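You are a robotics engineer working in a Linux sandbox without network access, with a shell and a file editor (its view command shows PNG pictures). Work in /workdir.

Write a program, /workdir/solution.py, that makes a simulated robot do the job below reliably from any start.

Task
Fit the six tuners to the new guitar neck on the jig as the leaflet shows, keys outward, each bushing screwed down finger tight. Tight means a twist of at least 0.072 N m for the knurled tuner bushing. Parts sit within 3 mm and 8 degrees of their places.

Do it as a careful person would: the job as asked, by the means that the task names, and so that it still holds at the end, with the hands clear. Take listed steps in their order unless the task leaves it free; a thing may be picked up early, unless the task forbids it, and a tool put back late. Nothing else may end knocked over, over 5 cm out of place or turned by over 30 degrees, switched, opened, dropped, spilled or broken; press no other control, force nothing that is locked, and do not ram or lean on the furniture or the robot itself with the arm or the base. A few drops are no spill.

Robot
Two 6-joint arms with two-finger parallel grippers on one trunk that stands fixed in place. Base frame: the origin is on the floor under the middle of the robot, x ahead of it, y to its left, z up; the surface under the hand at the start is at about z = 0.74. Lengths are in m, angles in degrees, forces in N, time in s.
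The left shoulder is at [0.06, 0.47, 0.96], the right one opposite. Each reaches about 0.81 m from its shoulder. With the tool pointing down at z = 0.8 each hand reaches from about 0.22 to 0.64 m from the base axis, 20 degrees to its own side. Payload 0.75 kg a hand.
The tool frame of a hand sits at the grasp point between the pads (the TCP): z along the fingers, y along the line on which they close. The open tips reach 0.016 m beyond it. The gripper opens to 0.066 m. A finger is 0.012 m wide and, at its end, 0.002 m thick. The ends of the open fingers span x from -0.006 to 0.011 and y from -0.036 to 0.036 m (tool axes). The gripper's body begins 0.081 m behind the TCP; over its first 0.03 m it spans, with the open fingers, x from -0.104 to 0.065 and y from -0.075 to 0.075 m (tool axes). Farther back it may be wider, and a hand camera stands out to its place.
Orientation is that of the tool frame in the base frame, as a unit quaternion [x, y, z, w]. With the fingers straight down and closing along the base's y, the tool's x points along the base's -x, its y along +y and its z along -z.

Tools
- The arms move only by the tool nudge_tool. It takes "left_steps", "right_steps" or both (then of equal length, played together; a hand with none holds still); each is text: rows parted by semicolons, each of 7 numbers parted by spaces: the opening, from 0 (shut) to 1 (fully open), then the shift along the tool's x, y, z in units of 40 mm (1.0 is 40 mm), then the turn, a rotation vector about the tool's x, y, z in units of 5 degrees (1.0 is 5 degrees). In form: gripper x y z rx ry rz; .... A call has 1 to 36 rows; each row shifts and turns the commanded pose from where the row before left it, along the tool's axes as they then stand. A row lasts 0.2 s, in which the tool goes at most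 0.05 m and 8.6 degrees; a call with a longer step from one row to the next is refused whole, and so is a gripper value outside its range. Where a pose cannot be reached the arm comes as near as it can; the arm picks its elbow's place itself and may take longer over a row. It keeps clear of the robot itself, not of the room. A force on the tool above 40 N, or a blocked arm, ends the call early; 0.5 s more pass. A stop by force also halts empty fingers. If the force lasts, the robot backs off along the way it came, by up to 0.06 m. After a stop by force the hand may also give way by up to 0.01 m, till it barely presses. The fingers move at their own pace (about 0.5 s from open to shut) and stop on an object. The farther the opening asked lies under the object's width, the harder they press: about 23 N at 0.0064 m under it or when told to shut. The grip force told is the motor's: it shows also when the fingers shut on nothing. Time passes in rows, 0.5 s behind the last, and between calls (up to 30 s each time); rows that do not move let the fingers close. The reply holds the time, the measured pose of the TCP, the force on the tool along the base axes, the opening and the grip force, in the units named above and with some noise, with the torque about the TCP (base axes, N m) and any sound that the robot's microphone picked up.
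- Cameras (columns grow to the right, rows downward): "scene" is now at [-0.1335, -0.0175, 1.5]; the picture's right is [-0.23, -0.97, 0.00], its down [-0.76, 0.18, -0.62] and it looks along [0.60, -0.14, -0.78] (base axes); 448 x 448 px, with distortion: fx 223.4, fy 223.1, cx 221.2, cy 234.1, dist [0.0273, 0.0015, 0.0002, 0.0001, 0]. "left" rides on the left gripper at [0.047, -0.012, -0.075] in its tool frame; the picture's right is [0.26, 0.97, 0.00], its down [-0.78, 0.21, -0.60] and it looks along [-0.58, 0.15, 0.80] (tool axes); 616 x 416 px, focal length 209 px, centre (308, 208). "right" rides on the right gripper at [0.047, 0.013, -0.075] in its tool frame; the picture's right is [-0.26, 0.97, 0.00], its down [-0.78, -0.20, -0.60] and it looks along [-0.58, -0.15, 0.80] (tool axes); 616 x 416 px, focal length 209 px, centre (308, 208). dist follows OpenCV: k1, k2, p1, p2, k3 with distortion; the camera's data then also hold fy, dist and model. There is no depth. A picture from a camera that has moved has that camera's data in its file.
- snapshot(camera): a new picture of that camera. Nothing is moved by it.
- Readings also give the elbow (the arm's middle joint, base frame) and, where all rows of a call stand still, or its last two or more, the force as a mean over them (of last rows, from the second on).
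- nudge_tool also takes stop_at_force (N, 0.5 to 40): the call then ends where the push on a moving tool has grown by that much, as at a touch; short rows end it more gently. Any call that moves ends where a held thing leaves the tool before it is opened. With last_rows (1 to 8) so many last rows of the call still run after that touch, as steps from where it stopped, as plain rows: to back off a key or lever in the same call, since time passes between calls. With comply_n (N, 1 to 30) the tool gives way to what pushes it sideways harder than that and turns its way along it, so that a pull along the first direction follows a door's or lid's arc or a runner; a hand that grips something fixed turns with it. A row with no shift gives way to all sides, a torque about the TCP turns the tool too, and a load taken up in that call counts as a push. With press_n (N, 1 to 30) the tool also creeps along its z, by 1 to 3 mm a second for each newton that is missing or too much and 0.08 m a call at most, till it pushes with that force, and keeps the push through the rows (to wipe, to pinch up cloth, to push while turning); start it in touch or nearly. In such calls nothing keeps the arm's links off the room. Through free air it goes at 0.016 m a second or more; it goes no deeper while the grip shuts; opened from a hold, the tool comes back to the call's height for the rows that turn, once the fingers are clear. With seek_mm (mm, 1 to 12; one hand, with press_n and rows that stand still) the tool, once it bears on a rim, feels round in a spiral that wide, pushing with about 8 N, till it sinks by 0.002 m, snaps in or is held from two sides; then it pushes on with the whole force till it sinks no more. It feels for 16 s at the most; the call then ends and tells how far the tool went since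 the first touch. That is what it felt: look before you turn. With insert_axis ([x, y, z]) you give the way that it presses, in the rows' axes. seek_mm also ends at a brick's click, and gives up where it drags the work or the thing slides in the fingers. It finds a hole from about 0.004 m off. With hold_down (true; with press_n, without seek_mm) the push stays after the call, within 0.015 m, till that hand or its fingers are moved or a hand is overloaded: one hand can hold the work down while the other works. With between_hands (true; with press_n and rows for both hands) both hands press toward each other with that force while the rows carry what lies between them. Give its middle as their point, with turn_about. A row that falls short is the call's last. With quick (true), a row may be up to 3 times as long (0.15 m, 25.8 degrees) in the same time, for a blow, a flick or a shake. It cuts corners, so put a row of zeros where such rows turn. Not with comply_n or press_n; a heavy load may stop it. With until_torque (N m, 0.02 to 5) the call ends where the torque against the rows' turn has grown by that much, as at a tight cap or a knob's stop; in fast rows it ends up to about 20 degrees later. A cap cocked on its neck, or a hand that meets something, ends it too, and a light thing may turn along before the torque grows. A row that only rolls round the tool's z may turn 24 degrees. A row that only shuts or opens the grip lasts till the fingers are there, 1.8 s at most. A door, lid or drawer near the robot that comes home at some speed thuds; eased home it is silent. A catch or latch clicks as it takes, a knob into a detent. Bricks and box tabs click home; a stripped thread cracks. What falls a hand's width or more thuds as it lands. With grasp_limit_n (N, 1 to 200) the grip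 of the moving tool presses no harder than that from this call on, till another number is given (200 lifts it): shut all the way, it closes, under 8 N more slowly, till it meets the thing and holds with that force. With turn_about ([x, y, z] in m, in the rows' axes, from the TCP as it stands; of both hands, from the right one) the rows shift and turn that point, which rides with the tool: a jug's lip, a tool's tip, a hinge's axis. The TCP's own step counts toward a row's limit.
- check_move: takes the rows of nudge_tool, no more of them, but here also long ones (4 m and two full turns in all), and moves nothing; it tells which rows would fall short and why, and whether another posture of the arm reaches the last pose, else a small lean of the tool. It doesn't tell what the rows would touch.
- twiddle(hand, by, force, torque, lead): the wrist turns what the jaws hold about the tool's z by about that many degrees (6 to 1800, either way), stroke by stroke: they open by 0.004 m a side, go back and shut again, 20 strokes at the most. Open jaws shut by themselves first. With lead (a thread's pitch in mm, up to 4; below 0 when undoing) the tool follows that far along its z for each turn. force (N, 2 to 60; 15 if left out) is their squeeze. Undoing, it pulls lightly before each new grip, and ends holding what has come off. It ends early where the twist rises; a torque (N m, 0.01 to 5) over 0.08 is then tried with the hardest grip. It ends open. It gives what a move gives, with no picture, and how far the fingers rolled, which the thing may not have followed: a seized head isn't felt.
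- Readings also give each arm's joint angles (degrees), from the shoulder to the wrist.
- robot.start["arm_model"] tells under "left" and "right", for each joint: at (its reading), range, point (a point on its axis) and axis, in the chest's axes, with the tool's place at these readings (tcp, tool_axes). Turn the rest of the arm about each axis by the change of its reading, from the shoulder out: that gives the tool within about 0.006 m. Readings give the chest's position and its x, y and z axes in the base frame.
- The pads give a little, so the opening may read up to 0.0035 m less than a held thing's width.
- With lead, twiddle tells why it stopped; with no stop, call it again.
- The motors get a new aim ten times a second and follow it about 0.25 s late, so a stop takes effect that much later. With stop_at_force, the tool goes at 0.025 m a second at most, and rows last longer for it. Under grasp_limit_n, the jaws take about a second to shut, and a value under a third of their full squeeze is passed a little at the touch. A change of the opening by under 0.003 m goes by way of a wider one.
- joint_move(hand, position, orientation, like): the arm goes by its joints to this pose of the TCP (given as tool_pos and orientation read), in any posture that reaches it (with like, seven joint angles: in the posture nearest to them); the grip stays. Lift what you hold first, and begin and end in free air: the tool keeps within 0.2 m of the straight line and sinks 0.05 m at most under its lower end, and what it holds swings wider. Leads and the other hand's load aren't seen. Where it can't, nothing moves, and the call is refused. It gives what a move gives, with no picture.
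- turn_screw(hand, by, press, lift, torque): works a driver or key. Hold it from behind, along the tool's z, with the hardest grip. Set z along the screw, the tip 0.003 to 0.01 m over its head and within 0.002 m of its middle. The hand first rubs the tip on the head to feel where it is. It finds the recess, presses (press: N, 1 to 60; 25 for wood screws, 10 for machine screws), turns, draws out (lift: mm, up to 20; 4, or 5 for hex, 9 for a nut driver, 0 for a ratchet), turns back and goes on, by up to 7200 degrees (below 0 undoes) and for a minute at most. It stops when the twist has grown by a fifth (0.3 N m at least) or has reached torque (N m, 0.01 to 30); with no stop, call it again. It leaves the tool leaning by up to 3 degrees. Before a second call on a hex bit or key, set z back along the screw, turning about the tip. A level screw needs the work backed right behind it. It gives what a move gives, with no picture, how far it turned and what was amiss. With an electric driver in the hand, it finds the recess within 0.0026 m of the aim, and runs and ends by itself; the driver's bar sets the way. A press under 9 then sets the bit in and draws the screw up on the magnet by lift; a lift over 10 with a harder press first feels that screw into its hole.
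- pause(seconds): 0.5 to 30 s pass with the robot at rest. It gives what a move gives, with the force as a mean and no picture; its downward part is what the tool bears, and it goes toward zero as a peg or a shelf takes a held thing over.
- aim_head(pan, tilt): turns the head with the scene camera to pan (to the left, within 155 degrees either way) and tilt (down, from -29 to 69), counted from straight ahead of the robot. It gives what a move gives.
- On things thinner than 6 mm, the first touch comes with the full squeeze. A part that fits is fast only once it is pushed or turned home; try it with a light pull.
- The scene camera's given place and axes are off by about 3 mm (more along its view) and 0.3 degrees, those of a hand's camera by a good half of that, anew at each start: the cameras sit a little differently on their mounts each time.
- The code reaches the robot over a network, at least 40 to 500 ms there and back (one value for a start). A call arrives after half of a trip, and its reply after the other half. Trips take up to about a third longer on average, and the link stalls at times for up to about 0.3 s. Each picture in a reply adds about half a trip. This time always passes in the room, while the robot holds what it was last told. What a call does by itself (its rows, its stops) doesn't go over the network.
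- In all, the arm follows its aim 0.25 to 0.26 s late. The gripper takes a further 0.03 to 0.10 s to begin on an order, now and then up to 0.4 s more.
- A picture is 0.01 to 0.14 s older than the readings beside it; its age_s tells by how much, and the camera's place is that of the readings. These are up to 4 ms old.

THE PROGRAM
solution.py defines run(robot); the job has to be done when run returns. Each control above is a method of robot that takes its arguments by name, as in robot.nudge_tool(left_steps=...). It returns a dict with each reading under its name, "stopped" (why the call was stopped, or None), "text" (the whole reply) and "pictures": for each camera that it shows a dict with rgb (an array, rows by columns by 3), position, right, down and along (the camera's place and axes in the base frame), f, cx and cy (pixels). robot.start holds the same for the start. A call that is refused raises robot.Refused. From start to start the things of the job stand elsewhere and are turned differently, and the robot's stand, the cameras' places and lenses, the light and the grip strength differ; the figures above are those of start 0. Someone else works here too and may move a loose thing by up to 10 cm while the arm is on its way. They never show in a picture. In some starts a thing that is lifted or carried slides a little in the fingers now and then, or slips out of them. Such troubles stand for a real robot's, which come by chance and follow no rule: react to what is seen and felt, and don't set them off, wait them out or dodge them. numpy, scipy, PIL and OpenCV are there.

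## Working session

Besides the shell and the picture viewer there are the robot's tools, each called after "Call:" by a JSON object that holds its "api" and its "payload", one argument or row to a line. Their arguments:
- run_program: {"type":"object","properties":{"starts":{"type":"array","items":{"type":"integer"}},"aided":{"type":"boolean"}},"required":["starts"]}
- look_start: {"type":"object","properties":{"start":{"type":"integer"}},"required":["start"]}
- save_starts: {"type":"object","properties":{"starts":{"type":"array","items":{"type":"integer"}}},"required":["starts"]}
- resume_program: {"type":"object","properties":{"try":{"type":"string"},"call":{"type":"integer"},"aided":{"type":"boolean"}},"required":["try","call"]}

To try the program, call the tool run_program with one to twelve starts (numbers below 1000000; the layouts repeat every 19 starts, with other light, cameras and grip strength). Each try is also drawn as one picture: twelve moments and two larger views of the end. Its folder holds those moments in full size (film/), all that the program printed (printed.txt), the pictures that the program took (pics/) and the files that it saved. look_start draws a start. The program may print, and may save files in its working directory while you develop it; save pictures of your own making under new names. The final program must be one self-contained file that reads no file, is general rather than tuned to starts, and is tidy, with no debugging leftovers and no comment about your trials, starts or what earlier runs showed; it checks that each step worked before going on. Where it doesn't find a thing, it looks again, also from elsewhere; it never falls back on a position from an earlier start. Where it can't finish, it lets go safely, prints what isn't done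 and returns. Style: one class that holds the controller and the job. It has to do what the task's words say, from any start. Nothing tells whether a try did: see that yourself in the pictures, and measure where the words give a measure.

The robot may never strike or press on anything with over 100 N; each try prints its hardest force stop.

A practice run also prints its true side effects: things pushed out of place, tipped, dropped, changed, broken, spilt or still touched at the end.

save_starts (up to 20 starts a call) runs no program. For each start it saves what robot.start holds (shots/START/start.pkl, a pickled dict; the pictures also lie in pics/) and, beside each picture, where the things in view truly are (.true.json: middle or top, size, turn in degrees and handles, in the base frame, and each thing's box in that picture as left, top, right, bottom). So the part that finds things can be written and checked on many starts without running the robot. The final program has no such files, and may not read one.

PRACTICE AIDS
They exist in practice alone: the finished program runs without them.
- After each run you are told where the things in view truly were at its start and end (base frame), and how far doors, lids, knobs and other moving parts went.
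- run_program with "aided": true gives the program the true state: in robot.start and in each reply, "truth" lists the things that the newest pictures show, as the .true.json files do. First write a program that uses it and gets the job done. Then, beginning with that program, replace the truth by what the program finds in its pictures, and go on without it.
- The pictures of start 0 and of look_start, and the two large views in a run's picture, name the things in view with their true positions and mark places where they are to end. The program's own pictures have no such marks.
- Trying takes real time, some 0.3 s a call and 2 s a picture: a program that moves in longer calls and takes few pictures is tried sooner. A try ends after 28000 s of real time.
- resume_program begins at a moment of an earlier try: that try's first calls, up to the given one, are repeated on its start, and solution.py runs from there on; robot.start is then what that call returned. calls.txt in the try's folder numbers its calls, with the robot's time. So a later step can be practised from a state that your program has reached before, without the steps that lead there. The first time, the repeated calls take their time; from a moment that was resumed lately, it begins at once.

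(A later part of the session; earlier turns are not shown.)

View /tmp/m.png

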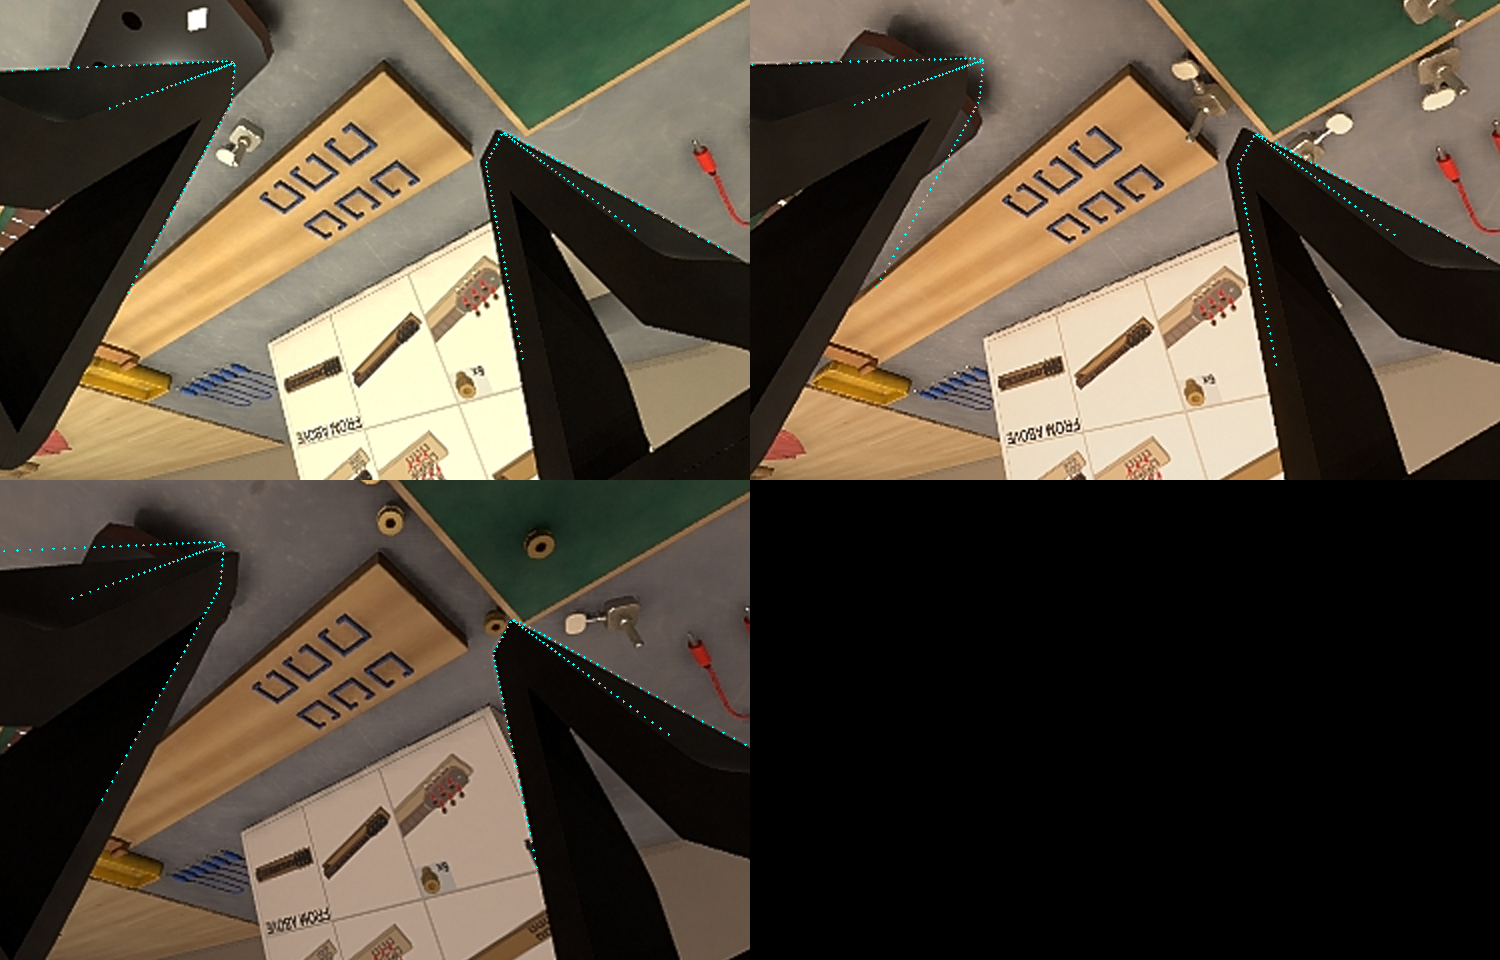

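```bash
cd /workdir && wc -l src/*.py dev/*.py && cat src/a_base.py src/b_shapes.py
```

```text
   259 src/a_base.py
   319 src/b_shapes.py
   283 src/c_vision.py
   244 src/d_sense.py
   153 src/e_move.py
    84 src/f_parts.py
   171 src/g_plan.py
    54 src/h_job.py
    66 dev/ba.py
    78 dev/cal1.py
    33 dev/cal2.py
    22 dev/cal3.py
    15 dev/cal4.py
    31 dev/cal5.py
    76 dev/cal6.py
    79 dev/cal6b.py
    37 dev/cal7.py
    25 dev/cal8.py
    46 dev/cal9.py
    26 dev/col1.py
    12 dev/common.py
    31 dev/d18.py
    37 dev/data.py
    60 dev/fit1.py
    31 dev/fit2.py
    29 dev/fit3.py
    23 dev/fr1.py
    84 dev/geo.py
    90 dev/harness.py
    47 dev/kin.py
    15 dev/look1.py
    30 dev/replay.py
    52 dev/rig.py
    11 dev/show.py
  1567 dev/sol.py
    10 dev/t1.py
    15 dev/t10.py
     9 dev/t11.py
     9 dev/t12.py
    13 dev/t13.py
    13 dev/t2.py
    26 dev/t3.py
    17 dev/t4.py
     9 dev/t5.py
    15 dev/t6.py
    22 dev/t7.py
    11 dev/t8.py
    29 dev/t9.py
    53 dev/util.py
    29 dev/x1.py
    52 dev/x2.py
    26 dev/x3.py
    29 dev/x4.py
    31 dev/x5.py
    22 dev/x6.py
    15 dev/x7.py
    28 dev/x8.py
     8 dev/x9.py
  4711 total
"""Fits six tuners to a guitar neck on its jig and screws their bushings down.

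The arms are soft and their readings are some degrees off, so the program measures
everything with the hand cameras: the jig, the parts board and the neck serve as
landmarks from which each arm is calibrated as it works. Poses are 4 x 4 matrices in
the base frame, in metres and radians; the shapes of things are given in millimetres.
"""
from functools import cache
from itertools import islice
from types import SimpleNamespace as Record

import cv2
import numpy as np
from scipy.sparse import csr_matrix

MM = 0.001
DEG = np.pi / 180
UP = np.array([0.0, 0.0, 1.0])
TABLE = 0.74
SAFE_HEIGHT = 0.825
HANDS = ("left", "right")


# ---------------------------------------------------------------- poses

def turn(vector):
    """The rotation matrix of a rotation vector, or of each of many."""
    vector = np.asarray(vector, float)
    if vector.ndim == 1:
        return cv2.Rodrigues(vector)[0]
    cross = np.cross(np.eye(3), vector[..., None, :])
    angle = np.linalg.norm(vector, axis=-1)[..., None, None] / np.pi
    return np.eye(3) + np.sinc(angle) * cross + np.sinc(angle / 2) ** 2 / 2 * cross @ cross


def quaternion(rotation):
    vector = turn_vector(rotation)
    angle = np.linalg.norm(vector)
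    return np.r_[vector * np.sinc(angle / (2 * np.pi)) / 2, np.cos(angle / 2)]


def turn_vector(rotation):
    """The rotation vector of a rotation matrix."""
    skew = rotation - rotation.T
    sine = np.array([skew[2, 1], skew[0, 2], skew[1, 0]]) / 2
    cosine = (np.trace(rotation) - 1) / 2
    if cosine < -0.99:
        return cv2.Rodrigues(np.ascontiguousarray(rotation))[0].ravel()
    return sine / np.sinc(np.arctan2(np.linalg.norm(sine), cosine) / np.pi)


def about(axis, angle):
    """Rotations about axis 0, 1 or 2, for one angle or an array of them."""
    angle = np.asarray(angle, float)
    result = np.zeros(angle.shape + (3, 3))
    a, b = (axis + 1) % 3, (axis + 2) % 3
    result[..., axis, axis] = 1
    result[..., a, a] = result[..., b, b] = np.cos(angle)
    result[..., b, a] = np.sin(angle)
    result[..., a, b] = -np.sin(angle)
    return result


def frame(rotation=np.eye(3), origin=(0, 0, 0)):
    rotation, origin = np.asarray(rotation, float), np.asarray(origin, float)
    pose = np.zeros(np.broadcast_shapes(rotation.shape[:-2], origin.shape[:-1]) + (4, 4))
    pose[..., :3, :3], pose[..., :3, 3], pose[..., 3, 3] = rotation, origin, 1
    return pose


def inverse(pose):
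    return np.linalg.inv(pose)


def carry(pose, points):
    """Points given in a frame (or in several), as seen from outside it."""
    points = np.asarray(points, float)
    if points.ndim == 1:
        return pose[..., :3, :3] @ points + pose[..., :3, 3]
    return points @ np.swapaxes(pose[..., :3, :3], -1, -2) + pose[..., None, :3, 3]


def shifted(pose, shift):
    return frame(pose[..., :3, :3], pose[..., :3, 3] + shift)


def stepped(pose, step):
    """A pose shifted by step[:3] and turned about its own origin by step[3:]."""
    return frame(turn(step[3:]) @ pose[:3, :3], pose[:3, 3] + step[:3])


def step_to(pose, goal):
    return np.r_[goal[:3, 3] - pose[:3, 3], turn_vector(goal[:3, :3] @ pose[:3, :3].T)]


def lever(arm):
    """Turns a step about one point into the same step about another, an arm's length away."""
    matrix = np.eye(6)
    matrix[:3, 3:] = [[0, arm[2], -arm[1]], [-arm[2], 0, arm[0]], [arm[1], -arm[0], 0]]
    return matrix


def swung(pose, vector, pivot):
    """A pose turned by a rotation vector about a point."""
    rotation = turn(vector)
    return frame(rotation @ pose[:3, :3], pivot + rotation @ (pose[:3, 3] - pivot))


def leaning(heading, lean):
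    """The tool's axes with its fingers leaning toward a heading, the camera beneath."""
    return about(2, heading) @ about(1, np.pi - np.asarray(lean))


def upward(tool):
    """The steepest way up that keeps a thing midway between the fingers."""
    return unit(UP - tool[:3, 1] * tool[2, 1])


def tilt(pose):
    return np.arccos(np.clip(pose[..., 2, 2], -1, 1))


def wrap(angle):
    return (angle + np.pi) % (2 * np.pi) - np.pi


def unit(vectors):
    return vectors / (np.linalg.norm(vectors, axis=-1, keepdims=True) + 1e-12)


def distance(a, b):
    return np.linalg.norm(np.asarray(a) - b, axis=-1)


def lattice(*axes):
    """All combinations of the given values, one to a row."""
    return np.stack(np.meshgrid(*axes, indexing="ij"), -1).reshape(-1, len(axes))


# ---------------------------------------------------------------- arms

SHOULDER = {"left": np.array([0.06, 0.47, 0.96]), "right": np.array([0.06, -0.47, 0.96])}
JOINT_SIGNS = {"left": np.array([-1, 1, 1, -1, 1, -1]), "right": np.ones(6)}
JOINT_LOW = np.array([-175, -104, 2, -175, -105, -175]) * DEG
JOINT_HIGH = np.array([175, 70, 178, 175, 126, 175]) * DEG
UPPER_ARM = np.array([0.05955, 0, 0.3])
FOREARM = 0.3
HAND_LENGTH = 0.1997
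PARKING = np.array([0.25, 0, 0.03])
FULL_OPENING = 0.066
ROW_SHIFT, ROW_TURN, MOST_ROWS = 0.04, 5 * DEG, 36
FINGERTIP = np.array([3.5, 0, 16.25]) * MM


def forward(hand, joints):
    """The tool's pose, and a point on each joint's axis with the axis itself."""
    base = about(2, joints[0])
    elbow = SHOULDER[hand] + base @ about(1, joints[1]) @ UPPER_ARM
    forearm = base @ about(1, joints[1] + joints[2])
    wrist = elbow + FOREARM * forearm[:, 2]
    rolled = forearm @ about(2, joints[3])
    tool = rolled @ about(1, joints[4]) @ about(2, joints[5])
    points = np.array([SHOULDER[hand], SHOULDER[hand], elbow, wrist, wrist, wrist])
    axes = np.array([UP, base[:, 1], base[:, 1], forearm[:, 2], rolled[:, 1], tool[:, 2]])
    return frame(tool, wrist + HAND_LENGTH * tool[:, 2]), points, axes


def jacobian(hand, joints):
    tool, points, axes = forward(hand, joints)
    return np.hstack([np.cross(axes, tool[:3, 3] - points), axes]).T


def backward(hand, tool):
    """The joint angles for one tool pose or many; not a number where out of reach."""
    wrist = tool[..., :3, 3] - HAND_LENGTH * tool[..., :3, 2] - SHOULDER[hand]
    heading = np.arctan2(wrist[..., 1], wrist[..., 0])
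    upper, crank = np.linalg.norm(UPPER_ARM), np.arctan2(UPPER_ARM[0], UPPER_ARM[2])
    cosine = ((wrist ** 2).sum(-1) - upper ** 2 - FOREARM ** 2) / (2 * upper * FOREARM)
    bend = np.arccos(np.where(abs(cosine) < 1, cosine, np.nan))
    shoulder = (np.arctan2(np.hypot(wrist[..., 0], wrist[..., 1]), wrist[..., 2]) - crank
                - np.arctan2(FOREARM * np.sin(bend), upper + FOREARM * np.cos(bend)))
    forearm = about(2, heading) @ about(1, shoulder + bend + crank)
    rest = np.swapaxes(forearm, -1, -2) @ tool[..., :3, :3]
    return np.stack([heading, shoulder, bend + crank,
                     np.arctan2(rest[..., 1, 2], rest[..., 0, 2]), tilt(rest),
                     np.arctan2(rest[..., 2, 1], -rest[..., 2, 0])], -1)


def leeway(joints):
    """How far a posture is from the limits, a straight elbow and a straight wrist."""
    low = np.array([-100, -60, 37, -100, 13, -165]) * DEG
    high = np.array([100, 69.5, 140, 100, 118, 165]) * DEG
    return np.nan_to_num(np.minimum(joints - low, high - joints).min(-1), nan=-1)


def in_rows(hand, start, goal, pace=1.0):
    """Postures from one to another, each within a share of a row's limits from the last."""
    if not np.isfinite(goal - start).all():
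        return [goal]
    rates = np.array([jacobian(hand, joints) @ (goal - start) for joints in (start, (start + goal) / 2, goal)])
    shift, swing = np.linalg.norm(rates.reshape(3, 2, 3), axis=2).max(0)
    return list(np.linspace(start, goal, int(max(shift / 0.046, swing / (8 * DEG)) / pace) + 2)[1:])


def weight_torques(hand, joints):
    """Roughly what the arm's own weight asks of each joint, in N m."""
    tool, points, axes = forward(hand, joints)
    centres = [(points[1] + points[2]) / 2, (points[2] + points[3]) / 2, carry(tool, [0, 0, -0.12])]
    torques = np.zeros(6)
    for centre, weight, count in zip(centres, (12, 12, 9), (2, 3, 5)):
        torques[:count] += (np.cross(centre - points, -weight * UP) * axes).sum(1)[:count]
    return torques


def slack(hand, joints):
    """How far the joints sag from their command, and by how much more or less friction holds them."""
    torques = weight_torques(hand, joints)
    return (np.array([0, 0.34 + 0.077 * torques[1], 0.45, 0, 0.53 * torques[4], 0]) * DEG,
            np.array([0.15, 0.5 + 0.031 * torques[1], 0.4, 0.15, 0.18, 0.15]) * DEG)


def read_joints(reply, hand):
    """The joint angles of a reply, sharpened by its finer reading of the tool's position."""
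    joints = np.radians(reply[hand + "_joint angles"])[[0, 1, 3, 4, 5, 6]] * JOINT_SIGNS[hand]
    rates = jacobian(hand, joints)[:3]
    miss = reply[hand + "_tool_pos"] - forward(hand, joints)[0][:3, 3]
    return joints + rates.T @ np.linalg.solve(rates @ rates.T + 0.02 * np.eye(3), miss)


# The errors of an arm: five terms for each joint's reading, then small steps of the base,
# the links and the flange, a part that holds only near one posture, and the camera's mount.
ARM_SPREAD = np.r_[np.array([1.2, 1.2, 1.2, 3.5, 2.5, 4]) * DEG, [0.006] * 6, [0.005] * 12,
                   [0, 0.0005, 0.001, 0.005, 0.005, 0], [6 * MM] * 3, [0.4 * DEG] * 2,
                   [1 * MM] * 3, [0.3 * DEG] * 2, [0.5 * MM] * 3, [0.15 * DEG] * 3,
                   [1.7 * MM] * 3, [0.17 * DEG] * 3] + 1e-6
JOINT_TERMS, FRAME_TERMS, LOCAL_TERMS, MOUNT_TERMS = slice(30), slice(30, 46), slice(40, 46), slice(46, 52)


def error_model(hand, joints, errors):
    """The true joint angles, a further small step of the tool, and the tool's step per error."""
    swing = joints - [0, 0.7, 1.2, 0, 0.9, 0]
    basis = np.array([np.ones(6), swing, np.sin(swing), np.cos(swing) - 1,
                      weight_torques(hand, joints) - [0, 10, 4, 0, 0, 0]])
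    true = joints + (basis * errors[JOINT_TERMS].reshape(5, 6)).sum(0)
    tool, points, axes = forward(hand, true)
    rates = np.zeros((len(errors), 6))
    rates[JOINT_TERMS] = (basis[:, :, None] * jacobian(hand, true).T).reshape(30, 6)
    rates[30:33, :3] = np.eye(3)
    rates[33:35] = np.hstack([np.cross(np.eye(3)[:2], tool[:3, 3] - points[0]), np.eye(3)[:2]])
    rates[35:38, :3] = unit(points[2] - points[1]), axes[3], axes[5]
    rates[38:40, 3:] = tool[:3, :2].T
    rates[LOCAL_TERMS] = np.eye(6)
    return true, errors[FRAME_TERMS] @ rates[FRAME_TERMS], rates.T



def nearness(joints, others):
    """How much of an arm's local errors carries over from one posture to another."""
    return np.exp(-np.sum((joints - others) ** 2) / (30 * DEG) ** 2)

# ---------------------------------------------------------------- shapes

TABLETOP, WOOD, FELT, BLUE, BLACK, ROSEWOOD, PEARL, HOLE, CORK, STEEL, CREAM, BRASS, FINGER = range(13)

# Colours against the grey table: log of red to green, of blue to green, and of brightness.
COLOURS = {TABLETOP: (0, 0, 0), WOOD: (0.2, -0.38, 0.3), FELT: (-0.51, -0.26, -0.32),
           BLUE: (-0.3, 0.45, -0.4), BLACK: (0.13, -0.15, -1.35), ROSEWOOD: (0.22, -0.12, -0.46),
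           PEARL: (0.03, -0.08, 0.7), HOLE: (0.2, -0.15, -1.6), CORK: (0.28, -0.45, 0.1)}

# The blend of red, green and blue that falls at the outer edge of a material; where it is
# zero, any change of colour counts.
CONTRAST = np.zeros((13, 3))
CONTRAST[[WOOD, FELT, BLUE]] = (1.4, 0, -1.4), (-1, 0.3, 0), (-1, -0.3, 0.5)
CONTRAST[[BLACK, HOLE, FINGER]] = -0.4
CONTRAST[PEARL] = 0.4


def ring(radius, corners=16):
    angles = np.arange(corners) * 2 * np.pi / corners
    return radius * np.c_[np.cos(angles), np.sin(angles)]


def oblong(x0, x1, y0, y1):
    (x0, x1), (y0, y1) = sorted((x0, x1)), sorted((y0, y1))
    return np.array([(x0, y0), (x1, y0), (x1, y1), (x0, y1)], float)


def rounded(length, width, radius):
    centres = oblong(-1, 1, -1, 1)[[2, 3, 0, 1]] * [length / 2 - radius, width / 2 - radius]
    arc = ring(radius, 12)
    return np.vstack([centre + arc[np.arange(3 * k, 3 * k + 4) % 12] for k, centre in enumerate(centres)])


def block(outline, low, high, stuff, spacing=2, top=None, pose=np.eye(4), edges="top side foot"):
    """A convex block over an outline (in mm), with points along the edges that can be tracked."""
    count = len(outline)
    lower = np.c_[outline, np.full(count, low)] * MM
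    upper = np.c_[outline if top is None else top, np.full(count, high)] * MM
    sides = unit(np.cross(np.roll(lower, -1, 0) - lower, upper - lower))
    samples = [np.zeros((0, 12))]
    for k in range(count):
        after = (k + 1) % count
        for kind, start, end, other in (("top", upper[k], upper[after], UP),
                                        ("foot", lower[k], lower[after], -UP),
                                        ("side", lower[k], upper[k], sides[k - 1])):
            if kind in edges:
                number = max(1, round(distance(start, end) / (spacing * MM)))
                points = start + ((np.arange(number) + 0.5) / number)[:, None] * (end - start)
                samples.append(np.c_[points, np.tile(np.r_[unit(end - start), sides[k], other], (number, 1))])
    samples = np.vstack(samples).reshape(-1, 4, 3) @ pose[:3, :3].T
    samples[:, 0] += pose[:3, 3]
    normals = np.vstack([sides, UP, -UP]) @ pose[:3, :3].T
    offsets = np.r_[(sides * lower).sum(1), high * MM, -low * MM] + normals @ pose[:3, 3]
    return Record(samples=samples, normals=normals, offsets=offsets, stuff=stuff,
                  corners=carry(pose, np.vstack([lower, upper])), flat=high - low < 0.2)


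def patch(outline, height, stuff, spacing=2):
    """A mark that lies flat on a surface."""
    return block(outline, height - 0.05, height + 0.05, stuff, spacing, edges="top")


def shape(*blocks):
    samples = np.vstack([b.samples for b in blocks])
    solid = [b for b in blocks if not b.flat]
    return Record(blocks=solid, patches=[b for b in blocks if b.flat],
                  points=samples[:, 0], tangents=samples[:, 1], faces=samples[:, 2:],
                  stuff=np.concatenate([np.full(len(b.samples), b.stuff) for b in blocks]),
                  flat=np.concatenate([np.full(len(b.samples), b.flat) for b in blocks]),
                  normals=np.vstack([b.normals for b in solid]),
                  offsets=np.concatenate([b.offsets for b in solid]),
                  firsts=np.cumsum([0] + [len(b.offsets) for b in solid[:-1]]),
                  corners=np.vstack([b.corners for b in solid]), outlines={})


def cast(body, eye, points):
    """Where the rays from an eye through points first meet a shape (1 is at the point), and on what."""
    rates = (points - eye) @ body.normals.T
    ways = (body.offsets - body.normals @ eye) / np.where(rates == 0, 1e-12, rates)
    enter = np.maximum.reduceat(np.where(rates < 0, ways, -np.inf), body.firsts, axis=1)
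    leave = np.minimum.reduceat(np.where(rates < 0, np.inf, ways), body.firsts, axis=1)
    enter = np.where((enter < leave) & (enter > 0), enter, np.inf)
    first = enter.min(1)
    stuff = np.array([b.stuff for b in body.blocks])[enter.argmin(1)]
    return first, np.where(np.isfinite(first), stuff, TABLETOP)


def outline(body, eye):
    """The edge points of a shape that show from an eye (all in the shape's frame)."""
    sight = eye - body.points
    facing = (body.faces * sight[:, None]).sum(2) > 0
    rim = facing[:, 0] != facing[:, 1]
    sharp = (body.faces[:, 0] * body.faces[:, 1]).sum(1) < 0.6
    index = np.flatnonzero(np.where(body.flat, facing[:, 1], rim | (facing.all(1) & sharp)))
    first = cast(body, eye, body.points[index])[0]
    index = index[(1 - first) * np.linalg.norm(sight[index], axis=1) < 0.3 * MM]
    points, stuff, flat = body.points[index], body.stuff[index], body.flat[index]
    outward = unit(np.cross(body.tangents[index], sight[index]))
    away = np.where(flat[:, None], body.faces[index, 0], body.faces[index].sum(1))
    outward *= np.sign((outward * away).sum(1))[:, None]
    behind = cast(body, eye, points + 0.4 * MM * outward)[1]
    return Record(points=points, tangents=body.tangents[index], outward=outward, stuff=stuff,
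                  border=flat | (behind != stuff))


def some(edges, chosen):
    return Record(**{name: values[chosen] for name, values in vars(edges).items()})


# The jig's frame lies on the table under its middle, with y toward the pockets.
JIG_TOP, POCKET_WALL = 21, 3.4
POCKETS = [(side * 24, 257 - 42 * row) for side in (1, -1) for row in range(3)]


def jig_shape():
    blocks = [block(oblong(-49.3, 49.3, -314.3, 314.3), 0, JIG_TOP, WOOD, 6, edges="top")]
    for x, y in POCKETS:
        out = np.sign(x)
        walls = [oblong(-13.5, 13.5, end * 11.5, end * 14.5) for end in (-1, 1)]
        walls += [oblong(out * 10.5, out * 13.5, end * 5.6, end * 11.5) for end in (-1, 1)]
        walls += [oblong(-out * 10.5, -out * 13.5, -11.5, 11.5)]
        blocks += [block(wall + (x, y), JIG_TOP, JIG_TOP + POCKET_WALL, BLUE, 3, edges="top foot") for wall in walls]
    blocks += [block(oblong(side * 28.5, side * 40.5, -306, -266), JIG_TOP, 37, CORK, edges="") for side in (-1, 1)]
    return shape(*blocks, block(oblong(-28.5, 28.5, -306, -266), JIG_TOP, 27, CORK, edges=""))


BOARD_TOP = 12
PEGS = lattice((-105, -64), (-52, 0, 52))


def board_shape():
    return shape(block(oblong(-135, 135, -90, 90), 0, BOARD_TOP, WOOD, edges=""),
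                 patch(oblong(-129.7, 129.7, -84.7, 84.7), BOARD_TOP, FELT, 4),
                 *[block(ring(3, 8) + peg, BOARD_TOP, BOARD_TOP + 6, WOOD, edges="") for peg in PEGS])


# The neck's frame lies between the two holes nearest its tip, level with its back.
NECK_REST, HEAD_TOP, FRETBOARD_TOP = 27, 18.8, 25


def neck_shape():
    half = np.array([(21.4, -126.8), (36.9, -103.8), (41, 33.4), (30, 41.7)])
    frets = -132 - 630 * (1 - 2 ** (-np.arange(22) / 12))
    blocks = [block(np.vstack([half, (0, 47.6), half[::-1] * (-1, 1)]), 4, HEAD_TOP, BLACK, 4, edges="top"),
              block([(27.7, -588), (21.4, -132), (-21.4, -132), (-27.7, -588)], 0, FRETBOARD_TOP, ROSEWOOD, 6, edges="top"),
              block(oblong(-21.4, 21.4, -132, -126.8), 4, 26.5, PEARL, 4, edges="top"),
              patch(np.array([(5.6, 27), (0, 37), (-5.6, 27), (0, 17)]), HEAD_TOP, PEARL)]
    blocks += [patch(ring(5.1, 10) + (x, y - POCKETS[0][1]), HEAD_TOP, HOLE, 4) for x, y in POCKETS]
    blocks += [patch(oblong(-18, 18, y - 0.9, y + 0.9), FRETBOARD_TOP, PEARL, 12) for y in frets[1:]]
    blocks += [patch(ring(3.3, 8) + (0, frets[k - 1:k + 1].mean()), FRETBOARD_TOP, PEARL, 4) for k in (3, 5, 7, 9, 15, 17, 19)]
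    return shape(*blocks)


# A tuner stands on the middle of its housing, with x toward the key and z up the post.
HOUSING_TOP, POST_TOP = 11, 40.6


def tuner_shape():
    along_key = frame([[0, 0, 1], [1, 0, 0], [0, 1, 0]], [0, 0, 6 * MM])
    return shape(block(rounded(19.6, 21.7, 3.5), 0.6, HOUSING_TOP, STEEL, 2.5),
                 block(ring(4.1, 12), HOUSING_TOP, 17, STEEL, 3, edges="side"),
                 block(ring(2.5, 12), 17, POST_TOP, STEEL, 2.5, edges="top side"),
                 block(ring(1.3, 8), 10, 23, STEEL, 3, pose=along_key, edges="side"),
                 block(rounded(13.8, 18.7, 5.4) + (30, 0), 4.8, 7.6, CREAM, 2.5, edges="top foot"))


# A bushing stands on the end of its sleeve, with z toward its knurled head.
SLEEVE_TOP, BUSHING_TOP = 8.2, 15


def bushing_shape():
    return shape(block(ring(4.1), 0, SLEEVE_TOP, BRASS, edges="foot side"),
                 block(ring(8, 24), SLEEVE_TOP, SLEEVE_TOP + 1, BRASS, edges="foot"),
                 block(ring(7.4, 24), SLEEVE_TOP + 1, BUSHING_TOP, BRASS, edges="top side"),
                 patch(ring(3, 12), BUSHING_TOP, HOLE),
                 block(ring(3.1, 12), -0.05, 0.05, HOLE, edges="top", pose=frame(about(0, np.pi))))


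def finger_shape(opening):
    """Both fingers in the tool's frame, at an opening in metres."""
    blocks = []
    for side in (-1, 1):
        def section(x0, x1, inner, outer):
            return oblong(x0, x1, side * (opening / MM / 2 + inner), side * (opening / MM / 2 + outer))
        middle, shoulder = section(-18.3, 17.7, 4.8, 22.1), section(-25, 26, 4.8, 27)
        blocks += [block(middle, -30, 16.25, FINGER, 1.5, section(-1.4, 8.5, 0.07, 1.5), edges="top side"),
                   block(shoulder, -46, -30, FINGER, top=middle, edges=""),
                   block(shoulder, -66, -46, FINGER, edges=""),
                   block(section(-20, 20, 4.8, 28), -81, -66, FINGER, edges="")]
    return shape(*blocks)


def gripper_shape(hand):
    """A hand behind its fingers, in the tool's frame."""
    side = -12.5 if hand == "left" else 12.5
    return shape(block(oblong(-25, 26, -75, 75), -105, -81, FINGER, 8),
                 block(oblong(33, 66, side - 16, side + 16), -97, -61, FINGER, 6),
                 block(oblong(-104, 35, -36, 36), -145, -99, FINGER, 8),
                 block(oblong(-40, 40, -40, 40), -230, -145, FINGER, 12))


def skin(body, spacing):
    """Points all over the blocks of a shape."""
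    points = []
    for item in body.blocks:
        corners = item.corners.reshape(2, 2, 2, 3)
        corners = np.stack([corners[:, 0], corners[:, 1, ::-1]], 1)
        counts = [2 + int(np.linalg.norm(np.diff(corners, axis=k), axis=-1).max() / spacing) for k in range(3)]
        shares = lattice(*[np.linspace(0, 1, count) for count in counts])
        shares = shares[((shares == 0) | (shares == 1)).any(1)]
        points.append(np.einsum("ni,nj,nk,ijkp->np", *np.stack([1 - shares.T, shares.T], -1), corners))
    return np.vstack(points)


GRIPPERS = {hand: gripper_shape(hand) for hand in HANDS}


def arm_blocks(hand, tool, joints):
    """Blocks that enclose an arm, and the pose in which they are given."""
    points = carry(inverse(tool), forward(hand, joints)[1][1:4])
    cube = lattice(*[(-0.04, 0.04)] * 3)
    return GRIPPERS[hand].blocks + finger_shape(FULL_OPENING).blocks + [Record(corners=np.vstack([a + cube, b + cube])) for a, b in zip(points, points[1:])], tool


SHAPES = dict(jig=jig_shape(), board=board_shape(), neck=neck_shape(), tuner=tuner_shape(), bushing=bushing_shape())
SHAPES["stand"] = shape(*[block(oblong(-44, 44, *ends), -NECK_REST, top, WOOD, edges="")
                          for ends, top in (((-565, -20), -14), ((-565, -480), 5), ((-120, -20), 5))])
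SHAPES["leaflet"] = shape(*[block(oblong(126 + 10 * k, 400, -200, 400), 0, 30 + 35 * k, PEARL, edges="") for k in range(7)])
LANDMARKS = ("jig", "board", "neck")


MIDDLE = dict(tuner=np.array([13, 0, 8]) * MM, bushing=np.array([0, 0, 9]) * MM)

# Where the fingers pinch each kind of part, and how thick it is there.
PINCH_POINT = dict(tuner=np.array([0, 0, 28 * MM]), bushing=np.array([0, 0, 11.8 * MM]))
PINCH_WIDTH = dict(tuner=4.8 * MM, bushing=14.2 * MM, neck=44.5 * MM)
GRIP_MARGIN = 14 * MM

# Points on the pads that can take a part, as far aside of and behind the fingertip, with their costs.
PAD_POINTS = dict(tuner=[(0, 7.5, 0), (2.4, 2.8, 0.6), (-2.4, 2.8, 0.6)],
                  bushing=[(0, 3.6, 0), (2.4, 2.8, 0.3), (-2.4, 2.8, 0.3), (3.8, 1.5, 1.2), (-3.8, 1.5, 1.2)])
NECK_BALANCE = np.array([0, -290, 15]) * MM

# How high each kind of part sits over the jig's plate, and how far the bushing's thread takes it down.
SEAT_HEIGHT = dict(tuner=0, bushing=18)
THREAD_LENGTH, THREAD_TURN = 3 * MM, 1110 * DEG

MAP_CORNER, MAP_SIZE = np.array([0, -0.85]), (1000, 1700)


def cells(points):
    """The cells of the terrain's map that lie under points."""
    indices = np.clip(((points[..., :2] - MAP_CORNER) / MM).astype(np.int32), 0, np.int32(MAP_SIZE) - 1)
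    return indices[..., 0], indices[..., 1]


def clearance(kind, poses, heights):
    """How far a part is over a map of heights, for one pose or many."""
    corners = carry(poses, SHAPES[kind].corners)
    return (corners[..., 2] - heights[cells(corners)]).min(-1)


def misplacement(kind, pose, heights):
    """What it takes off a pose's fit that the part would float or sink into things."""
    return max(abs(clearance(kind, pose, heights)) - 3 * MM, 0) / 0.1


def askew(pose):
    """How far a part's axis is from the vertical, be it upright or upside down."""
    return np.minimum(tilt(pose), np.pi - tilt(pose))


def levelled(kind, pose, heights):
    """A nearly level pose of a part, set flat on the surface that lies nearest to its foot."""
    pose = swung(pose, np.cross(pose[:3, 2], UP * np.sign(pose[2, 2])), carry(pose, SHAPES[kind].corners.mean(0)))
    corners = carry(pose, SHAPES[kind].corners)
    drops = heights[cells(corners)] - corners[:, 2].min()
    return shifted(pose, drops[abs(drops).argmin()] * UP)


@cache
def hand_points(hand, opening):
    """Points on a hand that must stay clear of things, and by how much."""
    fingers = skin(finger_shape(opening), 5 * MM)
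    fingers = fingers[(fingers[:, 2] > -25 * MM) | (abs(fingers[:, 0]) > 17 * MM)]
    points = np.vstack([fingers[(fingers[:, 2] > -25 * MM) | (np.arange(len(fingers)) % 3 == 0)], GRIPPERS[hand].points])
    return points, np.clip((FINGERTIP[2] - points[:, 2]) / 15, 0, 4 * MM)


def pinch(kind, heading, lean, aside, depth):
    """Tool poses in a part's frame that lay a point of the pads on its pinch point."""
    pad_point = FINGERTIP + np.stack([aside, 0 * aside, -depth], -1) * MM
    return frame(leaning(heading, lean), PINCH_POINT[kind]) @ frame(origin=-pad_point)


def grasp_set(kind):
    """Tool poses in a part's frame, as grasps by their turns about the part's axis, and their costs."""
    leans = np.array([10, 20, 28, 35, 41, 46, 51, 56, 66, 78, 90, 102, 114, 124, 129, 134, 140, 160])
    lean, index, heading = lattice(np.r_[0, leans, -leans] * DEG, np.arange(len(PAD_POINTS[kind])), np.arange(24) * 15 * DEG).T
    aside, depth, costs = np.array(PAD_POINTS[kind])[index.astype(int)].T
    poses = pinch(kind, heading, lean, aside, depth)
    if kind == "bushing":
        return Record(poses=poses.reshape(-1, 24, 4, 4), costs=costs[::24])
    tips = hand_points("left", PINCH_WIDTH[kind] + GRIP_MARGIN)[0], hand_points("left", PINCH_WIDTH[kind])[0]
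    tips = np.vstack([points[points[:, 2] > -25 * MM] for points in tips])
    tuner = shape(*[SHAPES[kind].blocks[k] for k in (0, 1, 4)])
    free = [np.maximum.reduceat(carry(pose, tips) @ tuner.normals.T - tuner.offsets, tuner.firsts, axis=1).min() > 0.7 * MM
            for pose in poses]
    return Record(poses=poses[free, None], costs=costs[free])


def grounded(kind, poses):
    """Poses of a part, moved so that its lowest point and its middle lie over the origin."""
    corners = carry(poses, SHAPES[kind].corners)
    return shifted(poses, -np.concatenate([corners.mean(-2)[..., :2], corners.min(-2)[..., 2:]], -1))


GRASPS = {kind: grasp_set(kind) for kind in PINCH_POINT}
```

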